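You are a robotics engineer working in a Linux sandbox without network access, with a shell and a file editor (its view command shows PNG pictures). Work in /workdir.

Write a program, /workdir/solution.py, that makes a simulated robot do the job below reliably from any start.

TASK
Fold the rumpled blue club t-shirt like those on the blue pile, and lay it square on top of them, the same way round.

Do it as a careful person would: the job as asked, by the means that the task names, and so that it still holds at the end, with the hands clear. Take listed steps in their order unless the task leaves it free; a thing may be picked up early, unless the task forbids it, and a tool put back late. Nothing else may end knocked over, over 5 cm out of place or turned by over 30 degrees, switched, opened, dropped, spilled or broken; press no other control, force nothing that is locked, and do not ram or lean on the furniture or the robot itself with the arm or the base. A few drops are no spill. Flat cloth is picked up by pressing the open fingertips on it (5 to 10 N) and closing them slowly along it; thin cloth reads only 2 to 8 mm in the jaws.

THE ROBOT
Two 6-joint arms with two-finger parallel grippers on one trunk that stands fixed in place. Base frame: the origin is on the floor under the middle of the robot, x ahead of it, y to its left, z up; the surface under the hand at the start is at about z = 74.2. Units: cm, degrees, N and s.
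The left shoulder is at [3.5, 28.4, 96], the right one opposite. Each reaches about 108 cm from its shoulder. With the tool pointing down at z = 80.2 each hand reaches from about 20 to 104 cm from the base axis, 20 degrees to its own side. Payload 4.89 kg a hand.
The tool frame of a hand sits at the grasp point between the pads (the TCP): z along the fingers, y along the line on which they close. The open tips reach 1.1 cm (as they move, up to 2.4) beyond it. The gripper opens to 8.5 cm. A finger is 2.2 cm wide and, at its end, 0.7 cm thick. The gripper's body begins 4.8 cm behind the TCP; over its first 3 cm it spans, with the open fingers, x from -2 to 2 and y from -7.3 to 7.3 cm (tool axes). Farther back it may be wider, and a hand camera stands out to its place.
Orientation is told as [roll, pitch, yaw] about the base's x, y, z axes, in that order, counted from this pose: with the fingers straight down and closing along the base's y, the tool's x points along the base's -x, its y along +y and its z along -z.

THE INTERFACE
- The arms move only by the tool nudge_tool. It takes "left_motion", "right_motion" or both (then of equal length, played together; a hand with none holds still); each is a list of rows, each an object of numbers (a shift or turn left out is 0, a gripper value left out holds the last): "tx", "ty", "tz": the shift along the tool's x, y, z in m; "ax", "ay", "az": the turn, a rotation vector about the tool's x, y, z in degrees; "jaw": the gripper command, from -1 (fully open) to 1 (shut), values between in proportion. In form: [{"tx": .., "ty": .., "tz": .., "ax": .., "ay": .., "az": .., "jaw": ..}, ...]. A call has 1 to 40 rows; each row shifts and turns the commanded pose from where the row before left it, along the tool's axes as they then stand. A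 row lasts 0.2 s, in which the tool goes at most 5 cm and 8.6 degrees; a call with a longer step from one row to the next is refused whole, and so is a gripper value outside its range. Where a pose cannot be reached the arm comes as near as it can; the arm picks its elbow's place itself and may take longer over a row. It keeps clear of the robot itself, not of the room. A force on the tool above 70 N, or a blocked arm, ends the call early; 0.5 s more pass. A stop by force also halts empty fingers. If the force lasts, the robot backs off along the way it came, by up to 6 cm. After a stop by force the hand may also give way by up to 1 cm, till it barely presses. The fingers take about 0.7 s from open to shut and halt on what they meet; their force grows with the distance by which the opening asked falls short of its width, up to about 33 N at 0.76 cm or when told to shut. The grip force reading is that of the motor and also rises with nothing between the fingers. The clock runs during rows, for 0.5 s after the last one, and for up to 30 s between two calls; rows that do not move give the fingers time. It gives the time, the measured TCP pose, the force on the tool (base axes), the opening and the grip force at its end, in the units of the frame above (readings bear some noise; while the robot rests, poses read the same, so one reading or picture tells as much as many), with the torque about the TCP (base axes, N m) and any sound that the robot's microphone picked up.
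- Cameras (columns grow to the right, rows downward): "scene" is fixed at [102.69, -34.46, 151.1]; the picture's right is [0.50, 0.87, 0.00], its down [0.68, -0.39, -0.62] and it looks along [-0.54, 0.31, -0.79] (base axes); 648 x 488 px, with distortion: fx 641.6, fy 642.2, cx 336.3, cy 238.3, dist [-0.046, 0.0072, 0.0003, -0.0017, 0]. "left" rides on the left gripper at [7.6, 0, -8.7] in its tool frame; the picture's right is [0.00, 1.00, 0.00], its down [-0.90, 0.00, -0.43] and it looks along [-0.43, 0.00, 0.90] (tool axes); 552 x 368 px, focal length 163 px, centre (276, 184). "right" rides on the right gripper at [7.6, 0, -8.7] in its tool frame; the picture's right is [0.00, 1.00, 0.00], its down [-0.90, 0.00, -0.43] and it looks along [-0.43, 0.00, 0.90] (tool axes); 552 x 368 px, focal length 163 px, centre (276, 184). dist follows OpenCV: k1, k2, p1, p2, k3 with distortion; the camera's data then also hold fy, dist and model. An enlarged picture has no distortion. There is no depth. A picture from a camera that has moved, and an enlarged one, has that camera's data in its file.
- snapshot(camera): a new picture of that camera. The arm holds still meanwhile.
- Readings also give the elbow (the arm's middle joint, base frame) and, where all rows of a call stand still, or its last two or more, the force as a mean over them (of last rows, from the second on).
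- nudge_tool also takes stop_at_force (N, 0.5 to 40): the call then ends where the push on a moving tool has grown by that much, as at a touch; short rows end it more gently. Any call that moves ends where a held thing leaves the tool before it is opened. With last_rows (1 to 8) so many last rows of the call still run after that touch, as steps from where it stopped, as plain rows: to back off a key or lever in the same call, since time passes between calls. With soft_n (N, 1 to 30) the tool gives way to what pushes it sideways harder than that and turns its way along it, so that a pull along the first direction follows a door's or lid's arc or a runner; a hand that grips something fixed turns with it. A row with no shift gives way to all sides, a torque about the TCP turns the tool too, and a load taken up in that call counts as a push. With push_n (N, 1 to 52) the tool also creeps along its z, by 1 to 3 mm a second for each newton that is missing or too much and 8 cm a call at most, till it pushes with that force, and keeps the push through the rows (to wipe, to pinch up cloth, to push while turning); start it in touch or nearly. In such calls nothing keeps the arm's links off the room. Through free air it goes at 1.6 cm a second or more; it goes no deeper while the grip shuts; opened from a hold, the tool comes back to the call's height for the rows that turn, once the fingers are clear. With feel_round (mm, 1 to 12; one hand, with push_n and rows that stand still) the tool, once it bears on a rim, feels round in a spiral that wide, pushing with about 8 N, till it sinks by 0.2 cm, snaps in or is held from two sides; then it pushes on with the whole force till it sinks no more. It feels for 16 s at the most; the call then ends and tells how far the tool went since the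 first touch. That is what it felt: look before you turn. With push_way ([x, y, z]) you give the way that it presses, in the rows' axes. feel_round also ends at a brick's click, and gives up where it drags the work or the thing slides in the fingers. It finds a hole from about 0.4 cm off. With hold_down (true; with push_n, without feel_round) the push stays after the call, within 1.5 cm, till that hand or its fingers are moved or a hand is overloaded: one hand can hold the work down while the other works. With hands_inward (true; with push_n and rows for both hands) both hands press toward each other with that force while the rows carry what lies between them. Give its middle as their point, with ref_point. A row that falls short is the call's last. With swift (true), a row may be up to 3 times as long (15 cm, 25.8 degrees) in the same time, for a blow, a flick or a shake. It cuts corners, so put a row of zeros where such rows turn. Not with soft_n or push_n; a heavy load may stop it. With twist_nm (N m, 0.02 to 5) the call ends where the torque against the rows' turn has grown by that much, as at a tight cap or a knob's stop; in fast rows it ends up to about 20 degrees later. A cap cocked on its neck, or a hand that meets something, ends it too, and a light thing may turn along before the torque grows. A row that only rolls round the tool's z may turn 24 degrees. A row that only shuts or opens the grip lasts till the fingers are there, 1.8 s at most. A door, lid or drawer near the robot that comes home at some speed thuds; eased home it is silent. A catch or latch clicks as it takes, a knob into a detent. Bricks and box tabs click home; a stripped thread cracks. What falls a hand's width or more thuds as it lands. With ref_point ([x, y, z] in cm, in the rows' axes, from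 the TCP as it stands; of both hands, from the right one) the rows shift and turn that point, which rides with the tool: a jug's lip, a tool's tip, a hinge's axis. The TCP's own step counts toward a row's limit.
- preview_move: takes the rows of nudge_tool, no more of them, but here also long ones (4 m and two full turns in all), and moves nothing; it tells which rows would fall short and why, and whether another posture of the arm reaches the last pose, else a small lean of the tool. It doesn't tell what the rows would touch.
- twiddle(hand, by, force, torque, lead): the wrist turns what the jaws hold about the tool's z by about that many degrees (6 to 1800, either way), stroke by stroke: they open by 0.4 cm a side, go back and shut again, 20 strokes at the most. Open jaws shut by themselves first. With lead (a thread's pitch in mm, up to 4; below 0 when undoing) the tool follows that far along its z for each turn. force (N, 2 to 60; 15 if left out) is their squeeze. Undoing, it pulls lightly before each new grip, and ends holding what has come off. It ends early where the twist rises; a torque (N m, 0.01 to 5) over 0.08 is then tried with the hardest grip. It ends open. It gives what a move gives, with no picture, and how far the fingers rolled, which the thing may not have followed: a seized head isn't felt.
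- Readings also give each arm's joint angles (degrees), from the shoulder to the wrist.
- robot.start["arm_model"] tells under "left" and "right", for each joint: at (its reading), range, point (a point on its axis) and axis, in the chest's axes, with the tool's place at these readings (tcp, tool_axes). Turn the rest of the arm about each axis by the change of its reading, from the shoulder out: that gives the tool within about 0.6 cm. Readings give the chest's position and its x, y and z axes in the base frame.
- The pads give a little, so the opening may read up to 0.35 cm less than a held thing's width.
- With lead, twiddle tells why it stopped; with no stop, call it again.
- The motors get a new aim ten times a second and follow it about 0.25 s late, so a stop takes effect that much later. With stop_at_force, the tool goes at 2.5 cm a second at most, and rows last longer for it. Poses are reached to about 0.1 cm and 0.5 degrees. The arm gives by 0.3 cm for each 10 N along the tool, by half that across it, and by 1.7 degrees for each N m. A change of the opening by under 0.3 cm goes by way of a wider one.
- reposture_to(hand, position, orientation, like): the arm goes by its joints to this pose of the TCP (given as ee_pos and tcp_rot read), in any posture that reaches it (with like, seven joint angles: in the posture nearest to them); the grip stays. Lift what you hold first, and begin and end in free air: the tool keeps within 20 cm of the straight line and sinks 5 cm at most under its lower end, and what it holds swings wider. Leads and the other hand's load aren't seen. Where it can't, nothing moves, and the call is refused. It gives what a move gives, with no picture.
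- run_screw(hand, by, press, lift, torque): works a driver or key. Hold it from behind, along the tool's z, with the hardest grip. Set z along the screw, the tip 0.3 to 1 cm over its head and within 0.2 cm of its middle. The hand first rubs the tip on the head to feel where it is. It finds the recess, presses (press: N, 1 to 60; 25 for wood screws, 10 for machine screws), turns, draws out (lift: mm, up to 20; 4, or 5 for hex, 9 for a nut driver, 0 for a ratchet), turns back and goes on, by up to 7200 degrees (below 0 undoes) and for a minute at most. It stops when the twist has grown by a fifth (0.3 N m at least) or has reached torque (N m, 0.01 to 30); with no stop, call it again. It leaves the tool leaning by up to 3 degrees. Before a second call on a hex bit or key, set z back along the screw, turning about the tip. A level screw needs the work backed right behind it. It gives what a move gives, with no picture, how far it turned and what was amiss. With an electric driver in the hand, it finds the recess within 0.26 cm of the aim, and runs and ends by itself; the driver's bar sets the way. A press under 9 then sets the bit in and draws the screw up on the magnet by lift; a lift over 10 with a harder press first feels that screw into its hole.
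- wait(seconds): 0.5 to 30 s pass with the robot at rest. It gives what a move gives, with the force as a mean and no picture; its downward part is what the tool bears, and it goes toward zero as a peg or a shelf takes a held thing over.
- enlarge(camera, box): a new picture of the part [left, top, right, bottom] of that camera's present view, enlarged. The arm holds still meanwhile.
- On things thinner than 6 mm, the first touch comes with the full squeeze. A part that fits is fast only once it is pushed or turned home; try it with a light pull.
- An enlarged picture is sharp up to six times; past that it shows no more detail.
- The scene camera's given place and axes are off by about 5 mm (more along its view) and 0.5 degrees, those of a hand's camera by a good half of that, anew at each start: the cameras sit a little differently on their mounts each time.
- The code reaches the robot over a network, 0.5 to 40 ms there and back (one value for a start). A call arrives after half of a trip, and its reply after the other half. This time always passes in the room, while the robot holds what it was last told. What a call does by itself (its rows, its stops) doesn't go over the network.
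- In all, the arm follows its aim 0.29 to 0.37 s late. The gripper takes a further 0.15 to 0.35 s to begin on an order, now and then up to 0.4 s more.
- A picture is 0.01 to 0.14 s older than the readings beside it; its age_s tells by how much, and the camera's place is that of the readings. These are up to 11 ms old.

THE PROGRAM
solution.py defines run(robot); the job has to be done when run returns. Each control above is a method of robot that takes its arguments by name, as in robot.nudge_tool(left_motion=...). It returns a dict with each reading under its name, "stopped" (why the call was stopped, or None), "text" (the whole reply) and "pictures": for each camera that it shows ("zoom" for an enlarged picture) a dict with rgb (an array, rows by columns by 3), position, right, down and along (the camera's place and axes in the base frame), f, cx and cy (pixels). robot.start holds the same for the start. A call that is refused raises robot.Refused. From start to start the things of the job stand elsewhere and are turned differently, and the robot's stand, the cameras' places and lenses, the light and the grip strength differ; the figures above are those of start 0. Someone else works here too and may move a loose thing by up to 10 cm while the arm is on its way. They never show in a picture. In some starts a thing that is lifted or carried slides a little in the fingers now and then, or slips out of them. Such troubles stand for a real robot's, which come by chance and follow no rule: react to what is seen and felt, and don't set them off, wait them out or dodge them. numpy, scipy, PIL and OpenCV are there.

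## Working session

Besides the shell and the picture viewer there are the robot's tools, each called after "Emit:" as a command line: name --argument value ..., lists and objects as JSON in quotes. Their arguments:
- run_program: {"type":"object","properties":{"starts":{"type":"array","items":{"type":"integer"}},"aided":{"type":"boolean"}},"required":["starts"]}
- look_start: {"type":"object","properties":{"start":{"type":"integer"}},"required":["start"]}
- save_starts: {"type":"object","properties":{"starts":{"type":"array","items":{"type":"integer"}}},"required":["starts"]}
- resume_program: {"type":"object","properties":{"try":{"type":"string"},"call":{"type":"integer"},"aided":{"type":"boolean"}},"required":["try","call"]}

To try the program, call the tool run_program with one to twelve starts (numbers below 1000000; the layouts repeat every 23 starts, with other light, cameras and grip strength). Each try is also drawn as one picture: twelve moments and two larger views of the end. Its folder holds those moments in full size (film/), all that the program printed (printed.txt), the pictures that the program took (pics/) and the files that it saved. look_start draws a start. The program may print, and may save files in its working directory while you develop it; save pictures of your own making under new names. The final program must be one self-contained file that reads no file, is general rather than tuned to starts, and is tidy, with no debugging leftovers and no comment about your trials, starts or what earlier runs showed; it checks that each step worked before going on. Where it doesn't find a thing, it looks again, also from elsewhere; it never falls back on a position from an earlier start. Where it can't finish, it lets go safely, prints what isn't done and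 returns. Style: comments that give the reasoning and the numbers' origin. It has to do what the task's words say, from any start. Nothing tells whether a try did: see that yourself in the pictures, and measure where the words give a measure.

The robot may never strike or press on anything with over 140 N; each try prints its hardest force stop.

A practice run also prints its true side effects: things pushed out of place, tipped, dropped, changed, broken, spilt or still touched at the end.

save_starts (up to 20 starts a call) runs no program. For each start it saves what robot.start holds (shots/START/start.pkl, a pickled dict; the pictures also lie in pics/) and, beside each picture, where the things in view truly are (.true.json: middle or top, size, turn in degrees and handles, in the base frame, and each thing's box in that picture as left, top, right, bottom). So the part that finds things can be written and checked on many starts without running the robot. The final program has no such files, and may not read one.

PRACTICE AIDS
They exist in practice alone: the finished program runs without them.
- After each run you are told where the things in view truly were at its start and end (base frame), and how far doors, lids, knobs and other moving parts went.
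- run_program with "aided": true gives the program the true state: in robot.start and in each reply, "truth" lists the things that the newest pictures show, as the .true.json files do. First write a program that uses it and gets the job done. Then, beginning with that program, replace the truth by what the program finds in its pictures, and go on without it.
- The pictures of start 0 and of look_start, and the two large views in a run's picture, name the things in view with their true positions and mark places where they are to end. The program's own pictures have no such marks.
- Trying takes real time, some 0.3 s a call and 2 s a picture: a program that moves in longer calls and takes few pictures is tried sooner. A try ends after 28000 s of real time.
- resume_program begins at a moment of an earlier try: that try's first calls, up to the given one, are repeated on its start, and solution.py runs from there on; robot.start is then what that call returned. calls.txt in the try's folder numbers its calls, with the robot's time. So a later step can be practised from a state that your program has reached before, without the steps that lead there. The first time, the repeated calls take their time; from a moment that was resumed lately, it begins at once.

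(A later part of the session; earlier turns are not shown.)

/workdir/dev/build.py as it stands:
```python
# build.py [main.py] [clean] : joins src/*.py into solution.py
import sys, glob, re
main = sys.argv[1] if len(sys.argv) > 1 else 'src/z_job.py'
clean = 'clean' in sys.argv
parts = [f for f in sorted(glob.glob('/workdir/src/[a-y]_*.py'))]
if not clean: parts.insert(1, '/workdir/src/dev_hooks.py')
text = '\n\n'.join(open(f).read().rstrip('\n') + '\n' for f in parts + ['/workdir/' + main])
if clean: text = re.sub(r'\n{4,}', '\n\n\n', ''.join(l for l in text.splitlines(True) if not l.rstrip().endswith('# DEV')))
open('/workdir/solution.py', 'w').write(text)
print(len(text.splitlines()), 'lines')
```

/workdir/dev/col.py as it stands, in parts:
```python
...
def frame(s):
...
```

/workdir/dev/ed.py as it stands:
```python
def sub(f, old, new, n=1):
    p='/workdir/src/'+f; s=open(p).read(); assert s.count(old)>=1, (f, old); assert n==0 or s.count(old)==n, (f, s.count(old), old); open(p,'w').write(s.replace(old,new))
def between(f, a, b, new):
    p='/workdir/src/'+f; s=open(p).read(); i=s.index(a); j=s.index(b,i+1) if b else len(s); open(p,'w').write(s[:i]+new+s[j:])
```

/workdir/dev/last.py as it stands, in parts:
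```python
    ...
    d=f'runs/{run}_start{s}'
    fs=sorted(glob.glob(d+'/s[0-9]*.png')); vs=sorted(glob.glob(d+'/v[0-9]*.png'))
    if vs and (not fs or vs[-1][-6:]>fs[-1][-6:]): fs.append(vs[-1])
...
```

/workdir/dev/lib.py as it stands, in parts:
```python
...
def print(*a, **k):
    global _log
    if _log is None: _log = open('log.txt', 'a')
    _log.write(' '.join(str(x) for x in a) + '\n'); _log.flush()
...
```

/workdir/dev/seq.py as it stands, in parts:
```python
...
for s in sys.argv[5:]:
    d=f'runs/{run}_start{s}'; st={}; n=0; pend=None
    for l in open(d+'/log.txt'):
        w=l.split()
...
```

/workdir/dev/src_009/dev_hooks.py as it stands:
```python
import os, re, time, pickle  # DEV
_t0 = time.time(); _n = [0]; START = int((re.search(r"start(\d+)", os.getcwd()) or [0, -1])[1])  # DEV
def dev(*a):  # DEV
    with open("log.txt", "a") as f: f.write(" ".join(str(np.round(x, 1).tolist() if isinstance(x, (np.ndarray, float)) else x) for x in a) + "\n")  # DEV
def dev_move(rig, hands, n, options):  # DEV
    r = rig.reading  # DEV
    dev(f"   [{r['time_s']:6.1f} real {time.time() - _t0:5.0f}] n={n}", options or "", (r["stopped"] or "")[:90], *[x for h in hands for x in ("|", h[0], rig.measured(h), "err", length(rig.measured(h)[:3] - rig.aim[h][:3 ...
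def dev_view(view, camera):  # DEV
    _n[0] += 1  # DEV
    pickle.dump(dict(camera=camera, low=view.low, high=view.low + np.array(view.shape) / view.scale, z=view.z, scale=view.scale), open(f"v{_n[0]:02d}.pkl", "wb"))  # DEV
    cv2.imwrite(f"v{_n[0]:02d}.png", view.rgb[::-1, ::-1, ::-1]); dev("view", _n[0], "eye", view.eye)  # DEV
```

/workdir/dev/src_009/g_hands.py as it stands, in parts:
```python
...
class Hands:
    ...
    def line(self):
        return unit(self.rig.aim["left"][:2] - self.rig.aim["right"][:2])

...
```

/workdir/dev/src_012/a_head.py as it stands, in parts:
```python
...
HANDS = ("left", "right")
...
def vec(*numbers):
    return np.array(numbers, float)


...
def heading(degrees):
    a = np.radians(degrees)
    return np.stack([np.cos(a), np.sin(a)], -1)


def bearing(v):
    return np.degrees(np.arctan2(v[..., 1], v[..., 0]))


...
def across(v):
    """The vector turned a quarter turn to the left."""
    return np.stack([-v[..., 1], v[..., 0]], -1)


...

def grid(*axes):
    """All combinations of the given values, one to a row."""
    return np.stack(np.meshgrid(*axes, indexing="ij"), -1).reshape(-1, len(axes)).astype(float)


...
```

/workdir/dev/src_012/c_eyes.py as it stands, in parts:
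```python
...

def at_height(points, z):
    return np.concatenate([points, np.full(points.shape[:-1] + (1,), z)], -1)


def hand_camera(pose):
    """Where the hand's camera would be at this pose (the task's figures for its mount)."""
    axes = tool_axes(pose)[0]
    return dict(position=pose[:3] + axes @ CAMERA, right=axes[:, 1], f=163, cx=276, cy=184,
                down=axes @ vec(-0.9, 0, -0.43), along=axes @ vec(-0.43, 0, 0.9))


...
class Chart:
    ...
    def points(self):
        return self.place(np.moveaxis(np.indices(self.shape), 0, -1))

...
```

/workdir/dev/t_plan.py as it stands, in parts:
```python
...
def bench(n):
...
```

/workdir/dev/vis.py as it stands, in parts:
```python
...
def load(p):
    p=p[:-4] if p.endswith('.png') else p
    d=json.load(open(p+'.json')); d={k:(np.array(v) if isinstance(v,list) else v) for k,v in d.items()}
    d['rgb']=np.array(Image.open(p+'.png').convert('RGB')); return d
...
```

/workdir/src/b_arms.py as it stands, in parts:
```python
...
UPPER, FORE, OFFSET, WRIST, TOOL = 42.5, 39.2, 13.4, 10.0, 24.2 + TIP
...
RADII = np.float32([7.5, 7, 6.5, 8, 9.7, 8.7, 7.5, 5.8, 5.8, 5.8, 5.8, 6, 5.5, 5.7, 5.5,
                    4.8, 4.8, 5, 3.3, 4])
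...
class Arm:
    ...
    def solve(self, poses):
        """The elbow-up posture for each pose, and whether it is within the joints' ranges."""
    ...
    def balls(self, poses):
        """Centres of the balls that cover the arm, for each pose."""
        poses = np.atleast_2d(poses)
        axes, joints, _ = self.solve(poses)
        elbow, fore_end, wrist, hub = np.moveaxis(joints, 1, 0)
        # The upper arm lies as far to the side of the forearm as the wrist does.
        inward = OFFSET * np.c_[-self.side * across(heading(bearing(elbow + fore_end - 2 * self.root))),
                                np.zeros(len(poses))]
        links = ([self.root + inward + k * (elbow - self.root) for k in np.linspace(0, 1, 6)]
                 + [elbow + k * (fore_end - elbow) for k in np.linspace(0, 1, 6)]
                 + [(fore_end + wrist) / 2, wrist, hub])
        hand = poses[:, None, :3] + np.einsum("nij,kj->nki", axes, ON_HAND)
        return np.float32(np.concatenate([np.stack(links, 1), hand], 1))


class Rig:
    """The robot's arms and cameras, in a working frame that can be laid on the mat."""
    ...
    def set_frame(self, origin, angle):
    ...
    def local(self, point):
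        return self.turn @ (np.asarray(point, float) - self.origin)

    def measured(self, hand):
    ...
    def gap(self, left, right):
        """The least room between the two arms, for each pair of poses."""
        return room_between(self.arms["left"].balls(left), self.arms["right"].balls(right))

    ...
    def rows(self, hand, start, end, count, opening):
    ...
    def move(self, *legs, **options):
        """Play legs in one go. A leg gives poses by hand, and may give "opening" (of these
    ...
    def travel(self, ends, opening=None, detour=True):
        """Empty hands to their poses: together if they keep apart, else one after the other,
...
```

View /workdir/dev/m.png

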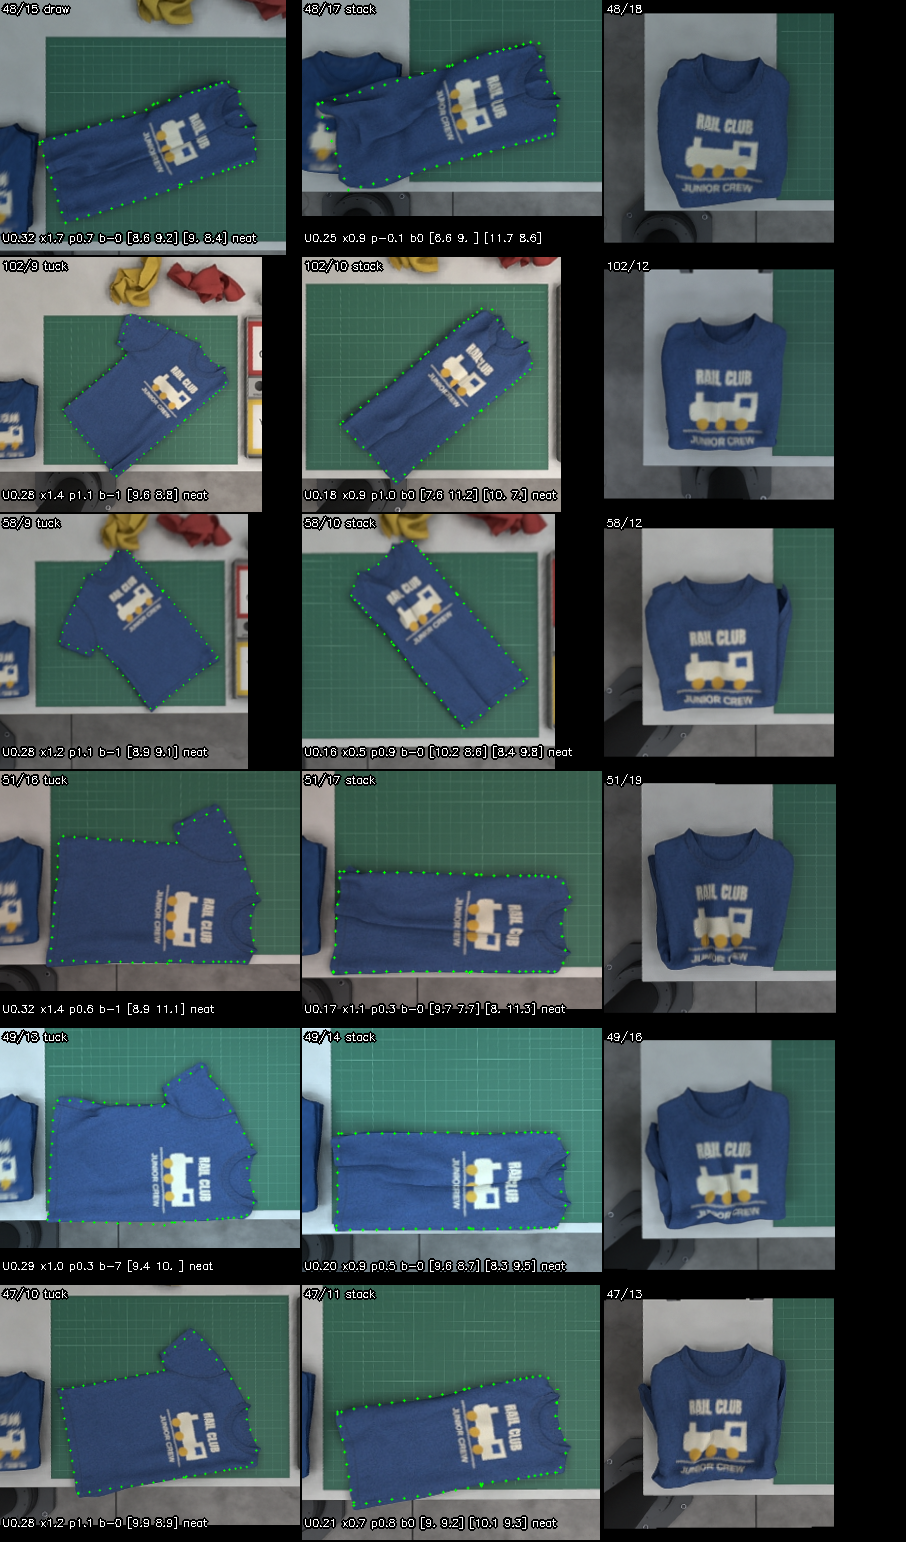

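```bash
cd /workdir; cat > dev/all.py <<'E'
# all.py RUN W COLS starts : every state picture of these starts
import sys, glob, numpy as np, cv2
run, W, C = sys.argv[1], int(sys.argv[2]), int(sys.argv[3]); rows=[]
for s in sys.argv[4:]:
    s,_,rng=s.partition(':'); lo,hi=(map(int,rng.split('-')) if rng else (0,999))
    d=f'runs/{run}_start{s}'; fs=sorted(glob.glob(d+'/s[0-9]*.png')); vs=sorted(glob.glob(d+'/v[0-9]*.png'))
    if vs and (not fs or vs[-1][-6:]>fs[-1][-6:]): fs.append(vs[-1])
    st={}; nx={}; n=0
    for l in open(d+'/log.txt'):
        w=l.split()
        if l.startswith('STATE'): n=int(w[1]); st[n]=' '.join(w[4:]).replace('[ ','[').replace('  ',' ')
        if l.startswith('STEP'): nx[n]=nx.get(n,'')+' '+w[1]
        if 'push_n' in l: nx[n]=nx.get(n,'')+' '+','.join(x[2:] for x in w if x.startswith('w0'))
        if l.startswith('MISHAP'): nx[n]=nx.get(n,'')+'!'
    r=[]
    for f in fs:
        n=int(f[-6:-4])
        if not lo<=n<=hi: continue
        im=cv2.imread(f); k=min(W/im.shape[1], W*0.85/im.shape[0]); im=cv2.resize(im,None,fx=k,fy=k,interpolation=cv2.INTER_AREA)
        im=np.pad(im,((0,int(W*.85)+2-im.shape[0]),(0,W+2-im.shape[1]),(0,0)))
        t=st.get(n,''); K=W//6
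        for y,lab in ((12,f'{s}/{n}'+nx.get(n,'')),(im.shape[0]-16,t[:K]),(im.shape[0]-5,t[K:])):
            cv2.putText(im,lab,(2,y),0,0.35,(0,0,0),3);cv2.putText(im,lab,(2,y),0,0.35,(255,255,255),1)
        r.append(im)
    rows+=r
while len(rows)%C: rows.append(rows[0]*0)
cv2.imwrite('dev/m.png',np.vstack([np.hstack(rows[i:i+C]) for i in range(0,len(rows),C)]))
E
python3 dev/all.py 016 270 7 46 50 55; grep -B12 -A12 "MISHAP fell" runs/016_start99/log.txt | cut -c1-330
```

```text
STATE 7 A871 P33 U2.31 x13.8 p0.9 b9 
STATE 7 A871 P33 fold 1.06+0.1 up1
  option flank [[24.9, -12.4], [30.4, -45.4]] own 25.0 lay 9.0 [43.5, -34.5] 0.0 turn -9.4 estimate 0.0 strain 0.2
STEP flank left [24.9, -12.4, 74.2, -80.6, 0.0, -0.0] right [30.4, -45.4, 74.2, -80.6, 0.0, -0.0]
   [  77.7 real   369] n=20    | l [24.6, -12.5, 84.3, -80.5, 0.2, 0.1] err 0.3 F [-0.5, -0.5, 0.1] w3.81 g0.1 | r [30.3, -45.5, 84.5, -80.4, -0.3, -0.1] err 0.3 F [0.1, -0.3, -0.3] w3.79 g0.0
   [  79.2 real   375] n=4    | l [25.0, -12.5, 74.9, -80.5, -0.1, -0.3] err 0.2 F [-0.5, 0.0, 0.4] w3.81 g0.1 | r [30.6, -45.2, 74.6, -80.9, 0.2, 0.1] err 0.3 F [0.0, 0.2, 0.2] w3.79 g0.1
   [  86.7 real   455] n=7 {'push_n': 8.0}   | l [25.1, -12.4, 74.4, -80.6, 0.3, -0.2] err 0.5 F [2.1, 0.6, 8.4] w0.51 g7.3 | r [30.4, -45.4, 74.4, -80.4, 0.1, -0.4] err 0.4 F [-2.5, 1.5, 9.2] w0.38 g2.9
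   [  88.5 real   478] n=2    | l [24.8, -12.4, 75.8, -80.6, -0.2, 0.4] err 0.4 F [0.3, 0.8, 0.4] w0.45 g6.5 | r [30.3, -45.4, 75.8, -80.4, -0.2, 0.3] err 0.4 F [0.5, -0.4, -0.1] w0.27 g27.2
   [  92.2 real   516] n=15    | l [0.5, -17.7, 119.1, -89.8, 9.5, -2.3] err 0.1 F [-0.7, 0.0, 0.1] w0.45 g5.8 | r [0.3, -50.9, 119.0, -89.9, -0.1, -0.0] err 0.4 F [-0.3, -0.1, -0.2] w0.27 g28.4
   [  93.8 real   529] n=1 {'stop_at_force': 2.5}  ['right hand out of reach, approached as far as the arm can: row 1 (row 1: the arm would meet the other arm; short by 1.5 cm and 0.0 degrees)'] | l [0.5, -15.7, 119.2, -89.8, 9.5, -2.4] err 0.3 F [-0.3, -1.1, 0.1] w0.45 g6.7 | r [0.3, -51.8, 119.1, -89.9, -0.1, -0.0] err 1.5 F [
span 36.2
   [  94.7 real   537] n=17   ['left hand out of reach, approached as far as the arm can: row 1 (row 1: the arm would meet the other arm; short by 1.0 cm and 0.0 degrees)'] | l [0.8, -15.9, 117.7, -89.8, 9.5, -2.4] err 60.1 F [1.0, -1.5, -0.6] w0.45 g6.1 | r [0.8, -52.3, 116.8, -89.9, -0.1, -0.0] err 59.5 F [-0.5, 0.5, -0.4] w0.
MISHAP fell short
   [  96.2 real   555] n=1    | l [0.9, -15.9, 117.7, -89.8, 9.5, -2.4] err 0.1 F [0.6, 0.6, 0.0] w3.52 g0.0
   [  97.2 real   563] n=20   ['left hand out of reach, approached as far as the arm can: row 1 (row 1: the arm would meet the other arm; short by 3.3 cm and 4.0 degrees)'] | l [0.9, -15.0, 117.5, -88.8, 9.5, -2.2] err 84.0 F [0.1, -0.7, 0.6] w3.52 g0.0
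MISHAP again on the way: fell short
   [  98.1 real   568] n=1    | l [0.9, -15.0, 117.5, -88.8, 9.5, -2.1] err 0.0 F [0.3, -0.4, 1.2] w3.52 g0.1
   [  99.0 real   574] n=20   ['left hand out of reach, approached as far as the arm can: row 1 (row 1: the arm would meet the other arm; short by 4.2 cm and 4.0 degrees)'] | l [0.9, -15.0, 117.5, -88.8, 9.5, -2.2] err 84.0 F [-0.3, 0.6, -0.4] w3.52 g0.2
MISHAP again on the way: fell short
   [  99.9 real   578] n=1    | l [0.9, -15.0, 117.5, -88.8, 9.5, -2.1] err 0.0 F [0.2, 1.1, 0.2] w3.52 g0.1
   [ 100.8 real   583] n=20   ['left hand out of reach, approached as far as the arm can: row 1 (row 1: the arm would meet the other arm; short by 4.3 cm and 4.0 degrees)'] | l [0.9, -15.0, 117.5, -88.8, 9.5, -2.1] err 84.0 F [-0.5, 0.2, -0.2] w3.52 g0.1
MISHAP again on the way: fell short
   [ 101.8 real   587] n=1    | l [0.9, -15.0, 117.5, -88.8, 9.5, -2.1] err 0.0 F [-0.3, 0.1, 0.7] w3.52 g0.1
   [ 102.7 real   592] n=20   ['left hand out of reach, approached as far as the arm can: row 1 (row 1: the arm would meet the other arm; short by 4.2 cm and 4.0 degrees)'] | l [0.9, -15.0, 117.5, -88.8, 9.5, -2.2] err 84.0 F [-0.7, -0.5, 0.9] w3.52 g0.1
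MISHAP again on the way: fell short
```

View /workdir/dev/m.png

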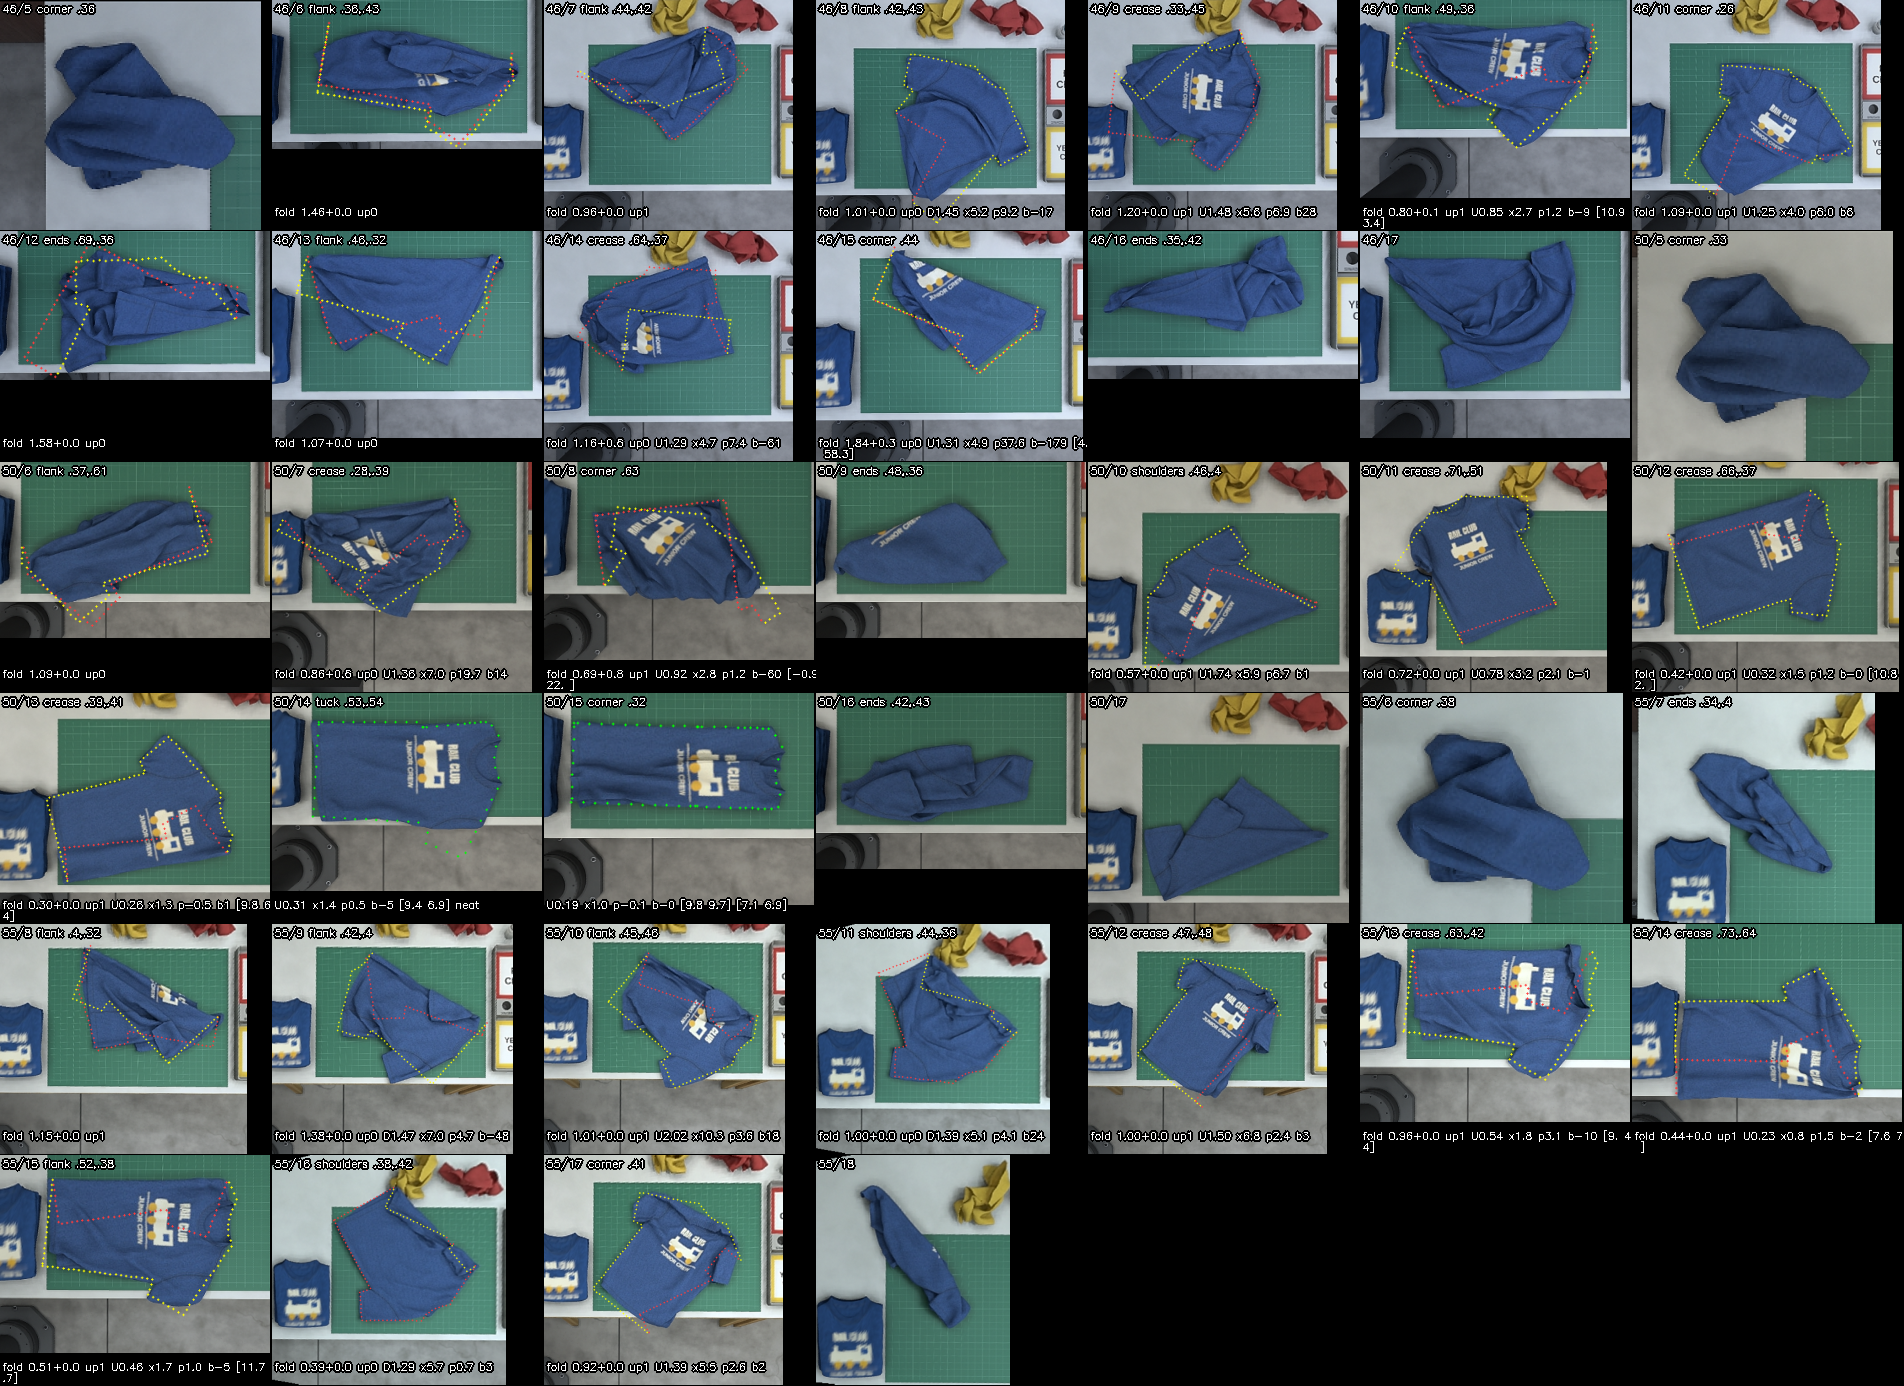

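```bash
cd /workdir; cat dev/x_gap.py | head -60; cat > /tmp/g.py <<'E'
import sys; sys.path.insert(0,'/workdir/dev')
from t_plan import *
b=bench(7); rig=b.rig
print(rig.arms['left'].root, rig.arms['right'].root)
for L,R in [([0.5,-17.7,119.1,-89.8,9.5,-2.3],[0.3,-50.9,119.0,-89.9,0,0]),([0.5,-15.7,119.2,-89.8,9.5,-2.4],[0.3,-51.8,119.1,-89.9,0,0]),([0.5,-15.7,119.2,-89.8,9.5,-2.4],[0.3,-53.3,119.1,-89.9,0,0]),([0.8,-15.9,117.7,-89.8,9.5,-2.4],[0.8,-52.3,116.8,-89.9,0,0]),([0.9,-15.0,117.5,-88.8,9.5,-2.2],[0.8,-52.3,116.8,-89.9,0,0])]:
    l=rig.arms['left'].balls(np.array(L))[0]; r=rig.arms['right'].balls(np.array(R))[0]
    D=np.linalg.norm(l[:,None]-r,axis=-1)-S.RADII[:,None]-S.RADII; i,j=np.unravel_index(D.argmin(),D.shape); print(D.min().round(1),i,j,l[i].round(),r[j].round())
print(np.c_[l,r].round())
E
python3 /tmp/g.py; grep -n "" runs/016_start99/calls.txt | sed -n 28,40p; ls runs/016_start99/film
```

```text
def run(robot):
    rig = Rig(robot); rng = np.random.default_rng(START)
    out = []
    for k in range(14):
        for _ in range(200):
            p = {}
            for h, side in zip(HANDS, (1, -1)):
                p[h] = rig.arms[h].unwound(vec(rng.uniform(28, 70), side * rng.uniform(-30, 45), rng.uniform(92, 120), rng.uniform(-180, 180), *rng.uniform(-25, 25, 2)))
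            if all(rig.arms[h].fits(p[h])[0] for h in HANDS) and p["left"][1] > p["right"][1] + 35 and rig.gap(p["left"], p["right"])[0] > 18: break
        try:
            rig.travel({h: rig.idle(h) for h in HANDS}, 0.5); rig.travel(p)
        except Mishap as m:
            print("mishap", m, rig.reading["text"][:200]); continue
        for j in range(10):
            h = HANDS[j % 2]; o = HANDS[1 - j % 2]
            c, _ = rig.arms[o].balls(rig.aim[o])
            tgt = c[0][rng.integers(c.shape[1])] + vec(0, 0, -rng.uniform(0, 25))
            if j >= 6: tgt = rig.arms[o].root + vec(18, 0, rng.uniform(-10, 20))
            end = rig.aim[h].copy(); d = tgt - end[:3]; end[:3] = tgt
            first = rig.aim[h].copy()
            rows = rig.rows(h, first, end, 40, None)
            try:
                r = robot.preview_move(**{h + "_motion": rows})
            except robot.Refused as e:
                print("refused", e); continue
            out.append(dict(h=h, poses=np.linspace(first, end, 41), other=rig.aim[o].copy(), r={k: v for k, v in r.items() if k != "pictures"}, roots={x: rig.arms[x].root for x in HANDS}))
            if k < 2: print(h, r["text"][:500])
    pickle.dump(out, open("gap.pkl", "wb"))
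[-21.    53.38  96.02] [-21.   -30.62  96.02]
9.9 13 6 [ -8.  -8. 144.] [-28. -11. 133.]
9.8 13 6 [ -8.  -6. 144.] [-28. -11. 133.]
9.3 13 6 [ -8.  -6. 144.] [-27. -12. 134.]
9.5 13 6 [ -8.  -6. 143.] [-28. -12. 133.]
9.7 13 6 [ -8.  -5. 143.] [-28. -12. 133.]
[[-33.  48.  96. -34. -35.  96.]
 [-31.  44. 103. -35. -31. 103.]
 [-30.  40. 111. -36. -27. 111.]
 [-28.  37. 118. -38. -24. 118.]
 [-26.  33. 126. -39. -20. 126.]
 [-24.  29. 133. -40. -16. 133.]
 [-12.  35. 133. -28. -12. 133.]
 [ -9.  28. 135. -25. -19. 135.]
 [ -6.  21. 137. -23. -26. 137.]
 [ -2.  15. 139. -20. -33. 139.]
 [  1.   8. 141. -18. -40. 141.]
 [  4.   1. 143. -15. -47. 143.]
 [ -2.  -2. 143.  -9. -45. 143.]
 [ -8.  -5. 143.  -3. -43. 143.]
 [ -3. -14. 144.   1. -52. 143.]
 [ -3. -14. 138.   1. -52. 138.]
 [ -2. -14. 132.   1. -52. 132.]
 [ -1. -15. 127.   1. -52. 126.]
 [  0. -15. 121.   1. -52. 120.]
 [ -1.  -7. 128.   1. -45. 128.]]
28:28 70.8 s nudge_tool
29:29 70.8 s enlarge
30:30 77.7 s nudge_tool
31:31 79.2 s nudge_tool
32:32 86.7 s nudge_tool
33:33 88.5 s nudge_tool
34:34 92.2 s nudge_tool
35:35 93.8 s nudge_tool
36:36 94.7 s nudge_tool
37:37 96.2 s nudge_tool
38:38 97.2 s nudge_tool
39:39 98.1 s nudge_tool
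40:40 99.0 s nudge_tool
00_0s.png
01_7s.png
02_23s.png
03_31s.png
04_41s.png
05_55s.png
06_62s.png
07_78s.png
08_87s.png
09_92s.png
10_104s.png
11_106s.png
```

View /workdir/runs/016_start99/film.png

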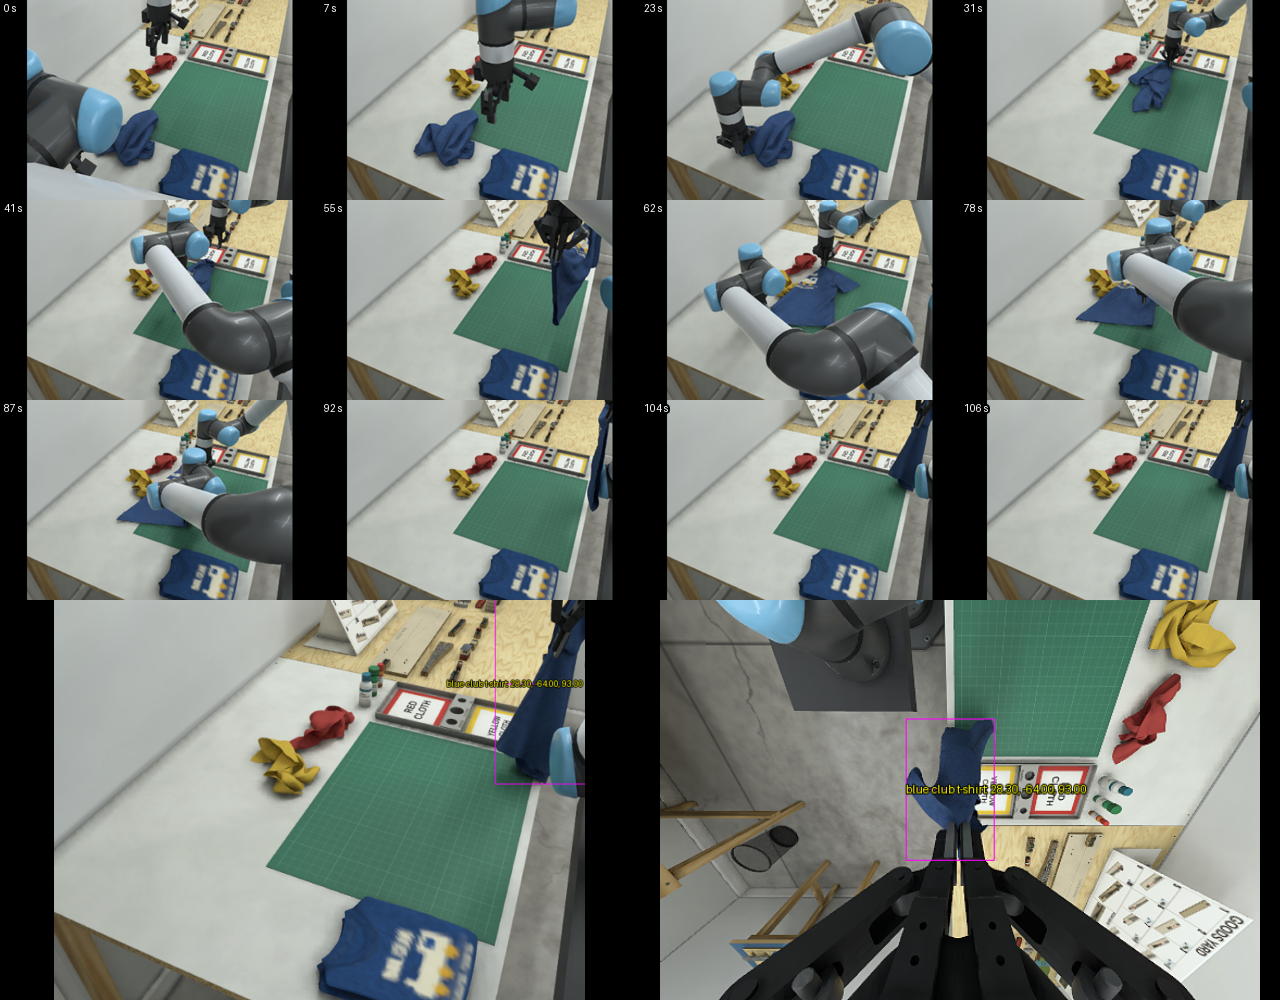

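```bash
cd /workdir; cat > dev/x_block.py <<'E'
def run(robot):
    import sys
    sys.path.insert(0, '/workdir/dev'); here = os.getcwd(); import col; os.chdir('/workdir'); O, Rm, h = col.frame(START % 23); os.chdir(here)
    rig = Rig(robot); rig.set_frame(O, bearing(Rm[:, 0]))
    def tell():
        r = rig.reading
        for h in HANDS: print(h, rig.measured(h).round(1), np.round(r[h + "_joint angles"]), rig.local(r[h + "_elbow"]).round(), "model", rig.arms[h].solve(rig.measured(h))[1][0].round().tolist())
        print(rig.gap(*[rig.measured(h) for h in HANDS]), r["text"][:300].split("\n")[0:2])
    rig.travel(dict(left=vec(24.9, -12.4, 92, -80.6, 0, 0), right=vec(30.4, -45.4, 92, -80.4, 0, 0))); tell()
    print(rig.move(dict(left=vec(0.5, -17.7, 119.1, -89.8, 9.5, -2.3), right=vec(0.3, -50.9, 119.0, -89.9, 0, 0)))); tell()
    for h in HANDS:
        for d in np.vstack([np.eye(3), -np.eye(3)]):
            rows = rig.rows(h, rig.aim[h], rig.aim[h] + vec(*10 * d, 0, 0, 0), 10, None)
            print(h, d, robot.preview_move(**{h + "_motion": rows})["text"][:260].replace("\n", " "))
    print(robot.start["arm_model"]["right"])
E
python3 dev/build.py dev/x_block.py
```

```text
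1493 lines
```

Emit:
run_program --starts '[99]' --aided true

```text
start 99: the program ran to its end; ended at 6 s after 14 calls; force stops 0; side effects: none; picture: runs/017_start99/film.png
truly, at the start (base frame, cm): blue club t-shirt middle [67.7, -8.4, 76.3]; yellow polishing cloth middle [79.4, -38.7, 75.7]; folded blue t-shirt middle [40.0, -1.3, 77.1], turned -89.0 degrees; folded blue t-shirt middle [41.0, -0.9, 75.0], turned -91.0 degrees; red polishing cloth middle [77.8, -58.0, 76.1]
truly, at the end (base frame, cm): blue club t-shirt middle [67.7, -8.4, 76.3]
all short: row 3, 4, 5, 6, 7, 8, 9, 10 (row 3: the arm would meet the other arm; short by 1.0 cm and 0.0 degrees; no clear posture reaches the last pose from here)
left [0. 0. 1.] left hand would fall short: row 7, 8, 9, 10 (row 7: joint 3 at its end (1 is at the shoulder); short by 0.6 cm and 0.0 degrees; no clear posture reaches the last pose from here; it does with the tool turned by [-30.0, 0.0, -5.0] degrees about the base axes)
left [-1. -0. -0.] left hand would fall short: row 2, 3, 4, 5, 6, 7, 8, 9, 10 (row 2: the arm would meet the other arm; short by 1.0 cm and 0.0 degrees; no clear posture reaches the last pose from here)
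left [-0. -1. -0.] left hand would fall short: row 6, 7, 8, 9, 10 (row 6: joint 3 at its end (1 is at the shoulder); short by 0.8 cm and 0.0 degrees; no clear posture reaches the last pose from here)
left [-0. -0. -1.] left hand would fall short: row 3, 4, 5, 6, 7, 8, 9, 10 (row 3: the arm would meet the other arm; short by 1.0 cm and 0.0 degrees; no clear posture reaches the last pose from here; it does with the tool turned by [-21.0, 21.0, -4.0] degrees about the base axes
right [1. 0. 0.] every row is in reach
right [0. 1. 0.] every row is in reach
right [0. 0. 1.] right hand would fall short: row 6, 7, 8, 9, 10 (row 6: the arm would meet the other arm; short by 1.0 cm and 0.0 degrees; another posture of the arm reaches the last pose)
right [-1. -0. -0.] right hand would fall short: row 2, 3, 4, 5, 6, 7, 8, 9, 10 (row 2: the arm would meet the other arm; short by 0.6 cm and 0.0 degrees; another posture of the arm reaches the last pose)
right [-0. -1. -0.] right hand would fall short: row 2, 3, 4, 5, 6, 7, 8, 9, 10 (row 2: the arm would meet the other arm; short by 0.4 cm and 0.0 degrees; another posture of the arm reaches the last pose)
right [-0. -0. -1.] every row is in reach
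{'at': [2.39, 15.5, 0.0, 86.86, 102.36, 90.0, 2.39], 'range': [[-170.0, 170.0], [-95.0, 112.0], [0.0, 0.0], [2.0, 164.0], [-66.0, 273.0], [-170.0, 170.0], [-175.0, 175.0]], 'point': [[6.0, -42.0, 0.0], [5.42, -28.21, 0.0], [5.42, -28.21, 0.0], [17.32, -40.83, 40.95], [55.58, -39.23, 32.57], [55.05, -26.54, 32.57], [65.04, -26.12, 22.57]], 'axis': [[0.0, 0.0, 1.0], [-0.0418, 0.9991, 0.0], [0.0, 0.0, 0.0], [-0.0418, 0.9991, 0.0], [0.0418, -0.9991, 0.0], [-0.9991, -0.0418, 0.0], [0.0, 0.0, -1.0]], 'slides': [False, False, False, False, False, False, False], 'tcp': [65.04, -26.12, 8.36], 'tool_axes': [[-1.0, 0.0, 0.0], [0.0, 1.0, 0.0], [0.0, 0.0, -1.0]]}
```

```bash
cd /workdir; head -12 runs/017_start99/printed.txt | cut -c1-300; cat dev/lib.py | head -70
```

```text
left [ 24.6 -12.5  91.9 -80.6  -0.1  -0. ] [ 46.  46.   0.  55. 100.  90. -35.] [ -0.  31. 126.] model [[0.0, 32.0, 126.0], [27.0, 4.0, 119.0], [18.0, -5.0, 119.0], [25.0, -12.0, 119.0]]
right [ 30.5 -45.5  91.8 -80.4   0.1   0.1] [-31.  11.   0. 109. 120.  90.  50.] [-14. -34. 138.] model [[-14.0, -35.0, 138.0], [15.0, -52.0, 118.0], [22.0, -40.0, 118.0], [30.0, -46.0, 118.0]]
[16.95866] ['time_s: 3.2', 'left_ee_pos: [51.62, -23.86, 94.31]']
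None
left [  0.7 -17.5 119.1 -90.    9.9  -2.4] [ 66.  34.   0.  37.  77.  98. -25.] [-12.  31. 131.] model [[-11.0, 32.0, 131.0], [4.0, -2.0, 144.0], [-8.0, -7.0, 144.0], [-4.0, -16.0, 145.0]]
right [ 1.000e-01 -5.050e+01  1.194e+02 -9.000e+01  3.000e-01 -1.000e-01] [-71. -30.   0. 100.  71.  90.  19.] [-27. -10. 133.] model [[-28.0, -10.0, 133.0], [-16.0, -45.0, 146.0], [-3.0, -41.0, 146.0], [-0.0, -50.0, 146.0]]
[9.886879] ['time_s: 5.8', 'left_ee_pos: [27.26, -28.84, 121.44]']
left [1. 0. 0.] every row is in reach
left [0. 1. 0.] left hand would fall short: row 3, 4, 5, 6, 7, 8, 9, 10 (row 3: the arm would meet the other arm; short by 1.0 cm and 0.0 degrees; no clear posture reaches the last pose from here)
left [0. 0. 1.] left hand would fall short: row 7, 8, 9, 10 (row 7: joint 3 at its end (1 is at the shoulder); short by 0.6 cm and 0.0 degrees; no clear posture reaches the last pose from here; it does with the tool turned by [-30.0, 0.0, -5.0] degrees about the base axes)
left [-1. -0. -0.] left hand would fall short: row 2, 3, 4, 5, 6, 7, 8, 9, 10 (row 2: the arm would meet the other arm; short by 1.0 cm and 0.0 degrees; no clear posture reaches the last pose from here)
left [-0. -1. -0.] left hand would fall short: row 6, 7, 8, 9, 10 (row 6: joint 3 at its end (1 is at the shoulder); short by 0.8 cm and 0.0 degrees; no clear posture reaches the last pose from here)
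import time, os, re
import numpy as np
from scipy.spatial.transform import Rotation as Rot

_log = None
def print(*a, **k):
    global _log
    if _log is None: _log = open('log.txt', 'a')
    _log.write(' '.join(str(x) for x in a) + '\n'); _log.flush()
R0 = np.diag([-1.0, 1.0, -1.0])
def rot(rpy): return Rot.from_euler('xyz', rpy, degrees=True).as_matrix() @ R0
def V(*a): return np.array(a, float)
def jaw(w): return float(np.clip(1 - 2 * w / 8.5, -1, 1))
def tip(w): return 2.4 - (5.668 - np.sqrt(5.7**2 - (w / 2 - .6)**2))
def look_rot(z, xhint):
    z = np.array(z, float); z /= np.linalg.norm(z)
    x = np.array(xhint, float); x -= z * (x @ z); x /= np.linalg.norm(x)
    return np.stack([x, np.cross(z, x), z], 1)
def start_no():
    m = re.search(r'start(\d+)', os.getcwd()); return int(m.group(1)) if m else -1

class Arms:
    def __init__(s, robot):
        s.robot = robot; s.r = robot.start; s.t0 = time.time()
        s.cmd = {h: s.pose(h) for h in ('left', 'right')}
        s.w = {h: (0 if s.r[h+'_grasp_force'] > 5 else s.r[h+'_grip_width']) for h in ('left', 'right')}
    def pose(s, h):
        return np.array(s.r[h+'_ee_pos'], float), rot(s.r[h+'_tcp_rot'])
    def log(s, tag):
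        r = s.r
        print(f"[{r['time_s']:6.1f} real {time.time()-s.t0:6.0f}] {tag} stop={r['stopped']}", ' | '.join(
            f"{h[0]} {r[h+'_ee_pos']} {r[h+'_tcp_rot']} F{r[h+'_wrist_force']} w{r[h+'_grip_width']} g{r[h+'_grasp_force']}" for h in ('left', 'right')), flush=True)
    def go(s, *legs, tag='', step=4.0, turn=8.0, **kw):
        """each leg: dict(left=(p,R,w), right=(p,R,w), n=rows or step=cm per row); None keeps"""
        hands = [h for h in ('left', 'right') if any(h in l for l in legs)]
        rows = {h: [] for h in hands}
        for l in legs:
            tg = {}; n = l.get('n', 1)
            for h in hands:
                t = tuple(l.get(h, ())) + (None,) * 3
                p0, Q0 = s.cmd[h]
                p = p0 if t[0] is None else np.array(t[0], float)
                Q = Q0 if t[1] is None else (rot(t[1]) if np.ndim(t[1]) == 1 else t[1])
                w = s.w[h] if t[2] is None else t[2]
                rv = Rot.from_matrix(Q0.T @ Q).as_rotvec()
                n = max(n, int(np.ceil(np.linalg.norm(p - p0) / l.get('step', step) - 1e-6)), int(np.ceil(np.degrees(np.linalg.norm(rv)) / l.get('turn', turn) - 1e-6)))
                tg[h] = p, Q, w, rv
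            for h, (p, Q, w, rv) in tg.items():
                p0, R = s.cmd[h]
                for i in range(n):
                    t = R.T @ (p - p0) / n / 100; a = np.degrees(rv) / n
                    row = dict(tx=t[0], ty=t[1], tz=t[2], ax=a[0], ay=a[1], az=a[2])
                    if w != s.w[h] or (w == 0 and l.get('sq')): row['jaw'] = jaw(s.w[h] + (w - s.w[h]) * (i + 1) / n)
                    rows[h].append({k: round(float(v), 6) for k, v in row.items()})
                    R = R @ Rot.from_rotvec(rv / n).as_matrix()
                s.cmd[h] = p, Q; s.w[h] = w
        N = len(rows[hands[0]])
        for i in range(0, N, 40):
            s.r = s.robot.nudge_tool(**{h + '_motion': rows[h][i:i+40] for h in hands}, **kw)
            s.log(f'{tag} n={N}')
            x = [l for l in s.r['text'].split('\n') if not re.match('(left|right|chest|time)[_ ]', l)]
            if x: print('    text', x)
            if s.r['stopped']: break
        if s.r['stopped'] or 'push_n' in kw:
            for h in hands: s.cmd[h] = s.pose(h)
        for h in hands:
            e = s.pose(h)[0] - s.cmd[h][0]
            if np.linalg.norm(e) > .5: print('    off', h, e.round(2))
        return s.r
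    def snap(s, cam, box=None):
```

```bash
cd /workdir; python3 - <<'E'
import sys; sys.path.insert(0,'/workdir/dev')
from ed import *
sub('b_arms.py','''        inward = OFFSET * np.c_[-self.side * across(heading(bearing(elbow + fore_end - 2 * self.root))),
                                np.zeros(len(poses))]''','''        inward = at_height(-self.side * OFFSET * across(heading(bearing(fore_end - self.root))), 0)''')
between('c_eyes.py','def at_height','def hand_camera','')
sub('a_head.py','def grid(','''def at_height(points, z):
    return np.concatenate([points, np.full(points.shape[:-1] + (1,), z)], -1)


def grid(''')
E
python3 dev/build.py; python3 /tmp/g.py | head -7
cat > dev/seq.py <<'E'
# seq.py RUN W name COLS starts : for each step of that name, the raw view before (with the pinches) and after
import sys, glob, re, pickle, numpy as np, cv2
run, W, name = sys.argv[1], int(sys.argv[2]), sys.argv[3]
def tile(d,n,lab,grips=()):
    im=cv2.imread(f'{d}/v{n:02d}.png'); v=pickle.load(open(f'{d}/v{n:02d}.pkl','rb'))
    for g in grips:
        for s in (1,-1):
            a=np.radians(g[3]); p=np.array(g[:2])+s*2.5*np.array([-np.sin(a),np.cos(a)]); t=1.1*np.array([np.cos(a),np.sin(a)])
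            f=lambda p: tuple(np.int32((v['high']-p)*v['scale'])[::-1].tolist())
            cv2.line(im,f(p-t),f(p+t),(0,0,255),2)
    k=min(W/im.shape[1], W*0.85/im.shape[0]); im=cv2.resize(im,None,fx=k,fy=k,interpolation=cv2.INTER_AREA if k<1 else cv2.INTER_CUBIC)
    im=np.uint8(255*(im/255.)**0.75)
    im=np.pad(im,((0,int(W*.85)+2-im.shape[0]),(0,W+2-im.shape[1]),(0,0)))
    for y,t in ((12,lab[0]),(im.shape[0]-5,lab[1][-W//6:])):
        cv2.putText(im,t,(2,y),0,0.35,(0,0,0),3);cv2.putText(im,t,(2,y),0,0.35,(255,255,255),1)
    return im
tiles=[]
for s in sys.argv[5:]:
    d=f'runs/{run}_start{s}'; st={}; n=0; pend=None
    for l in open(d+'/log.txt'):
        w=l.split()
        if l.startswith('STATE'):
            n=int(w[1]); t=' '.join(w[4:]).replace('[ ','[').replace('  ',' '); st.setdefault(n,t)
            if pend and n!=pend[0]:
                tiles+=[tile(d,pend[0],(f'{s}/{pend[0]} before '+pend[2],st[pend[0]]),pend[1]), tile(d,n,(f'{s}/{n} after '+pend[3],t))]; pend=None
        if l.startswith('STEP') and w[1]==name: pend=[n,[eval(x) for x in re.findall(r'\[.*?\]',l)],'','']
        if pend and 'push_n' in l: pend[2]=','.join(x[2:] for x in w if x.startswith('w0'))
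        if pend and l.startswith('span'): pend[3]=l.strip()
C=int(sys.argv[4])
while len(tiles)%C: tiles.append(tiles[0]*0)
cv2.imwrite('dev/m.png',np.vstack([np.hstack(tiles[i:i+C]) for i in range(0,len(tiles),C)]))
E
python3 dev/seq.py 016 320 crease 6 48 49 50 51 55 59 60
```

```text
1885 lines
[-21.    53.38  96.02] [-21.   -30.62  96.02]
-1.0 13 5 [ -8.  -8. 144.] [-15.  -6. 133.]
-1.5 13 5 [ -8.  -6. 144.] [-15.  -7. 133.]
-2.1 17 4 [ -1. -15. 129.] [-13. -12. 126.]
-2.5 13 5 [ -8.  -6. 143.] [-15.  -7. 133.]
-2.5 13 5 [ -8.  -5. 143.] [-15.  -7. 133.]
[[-33.  48.  96.  -8. -26.  96.]
```

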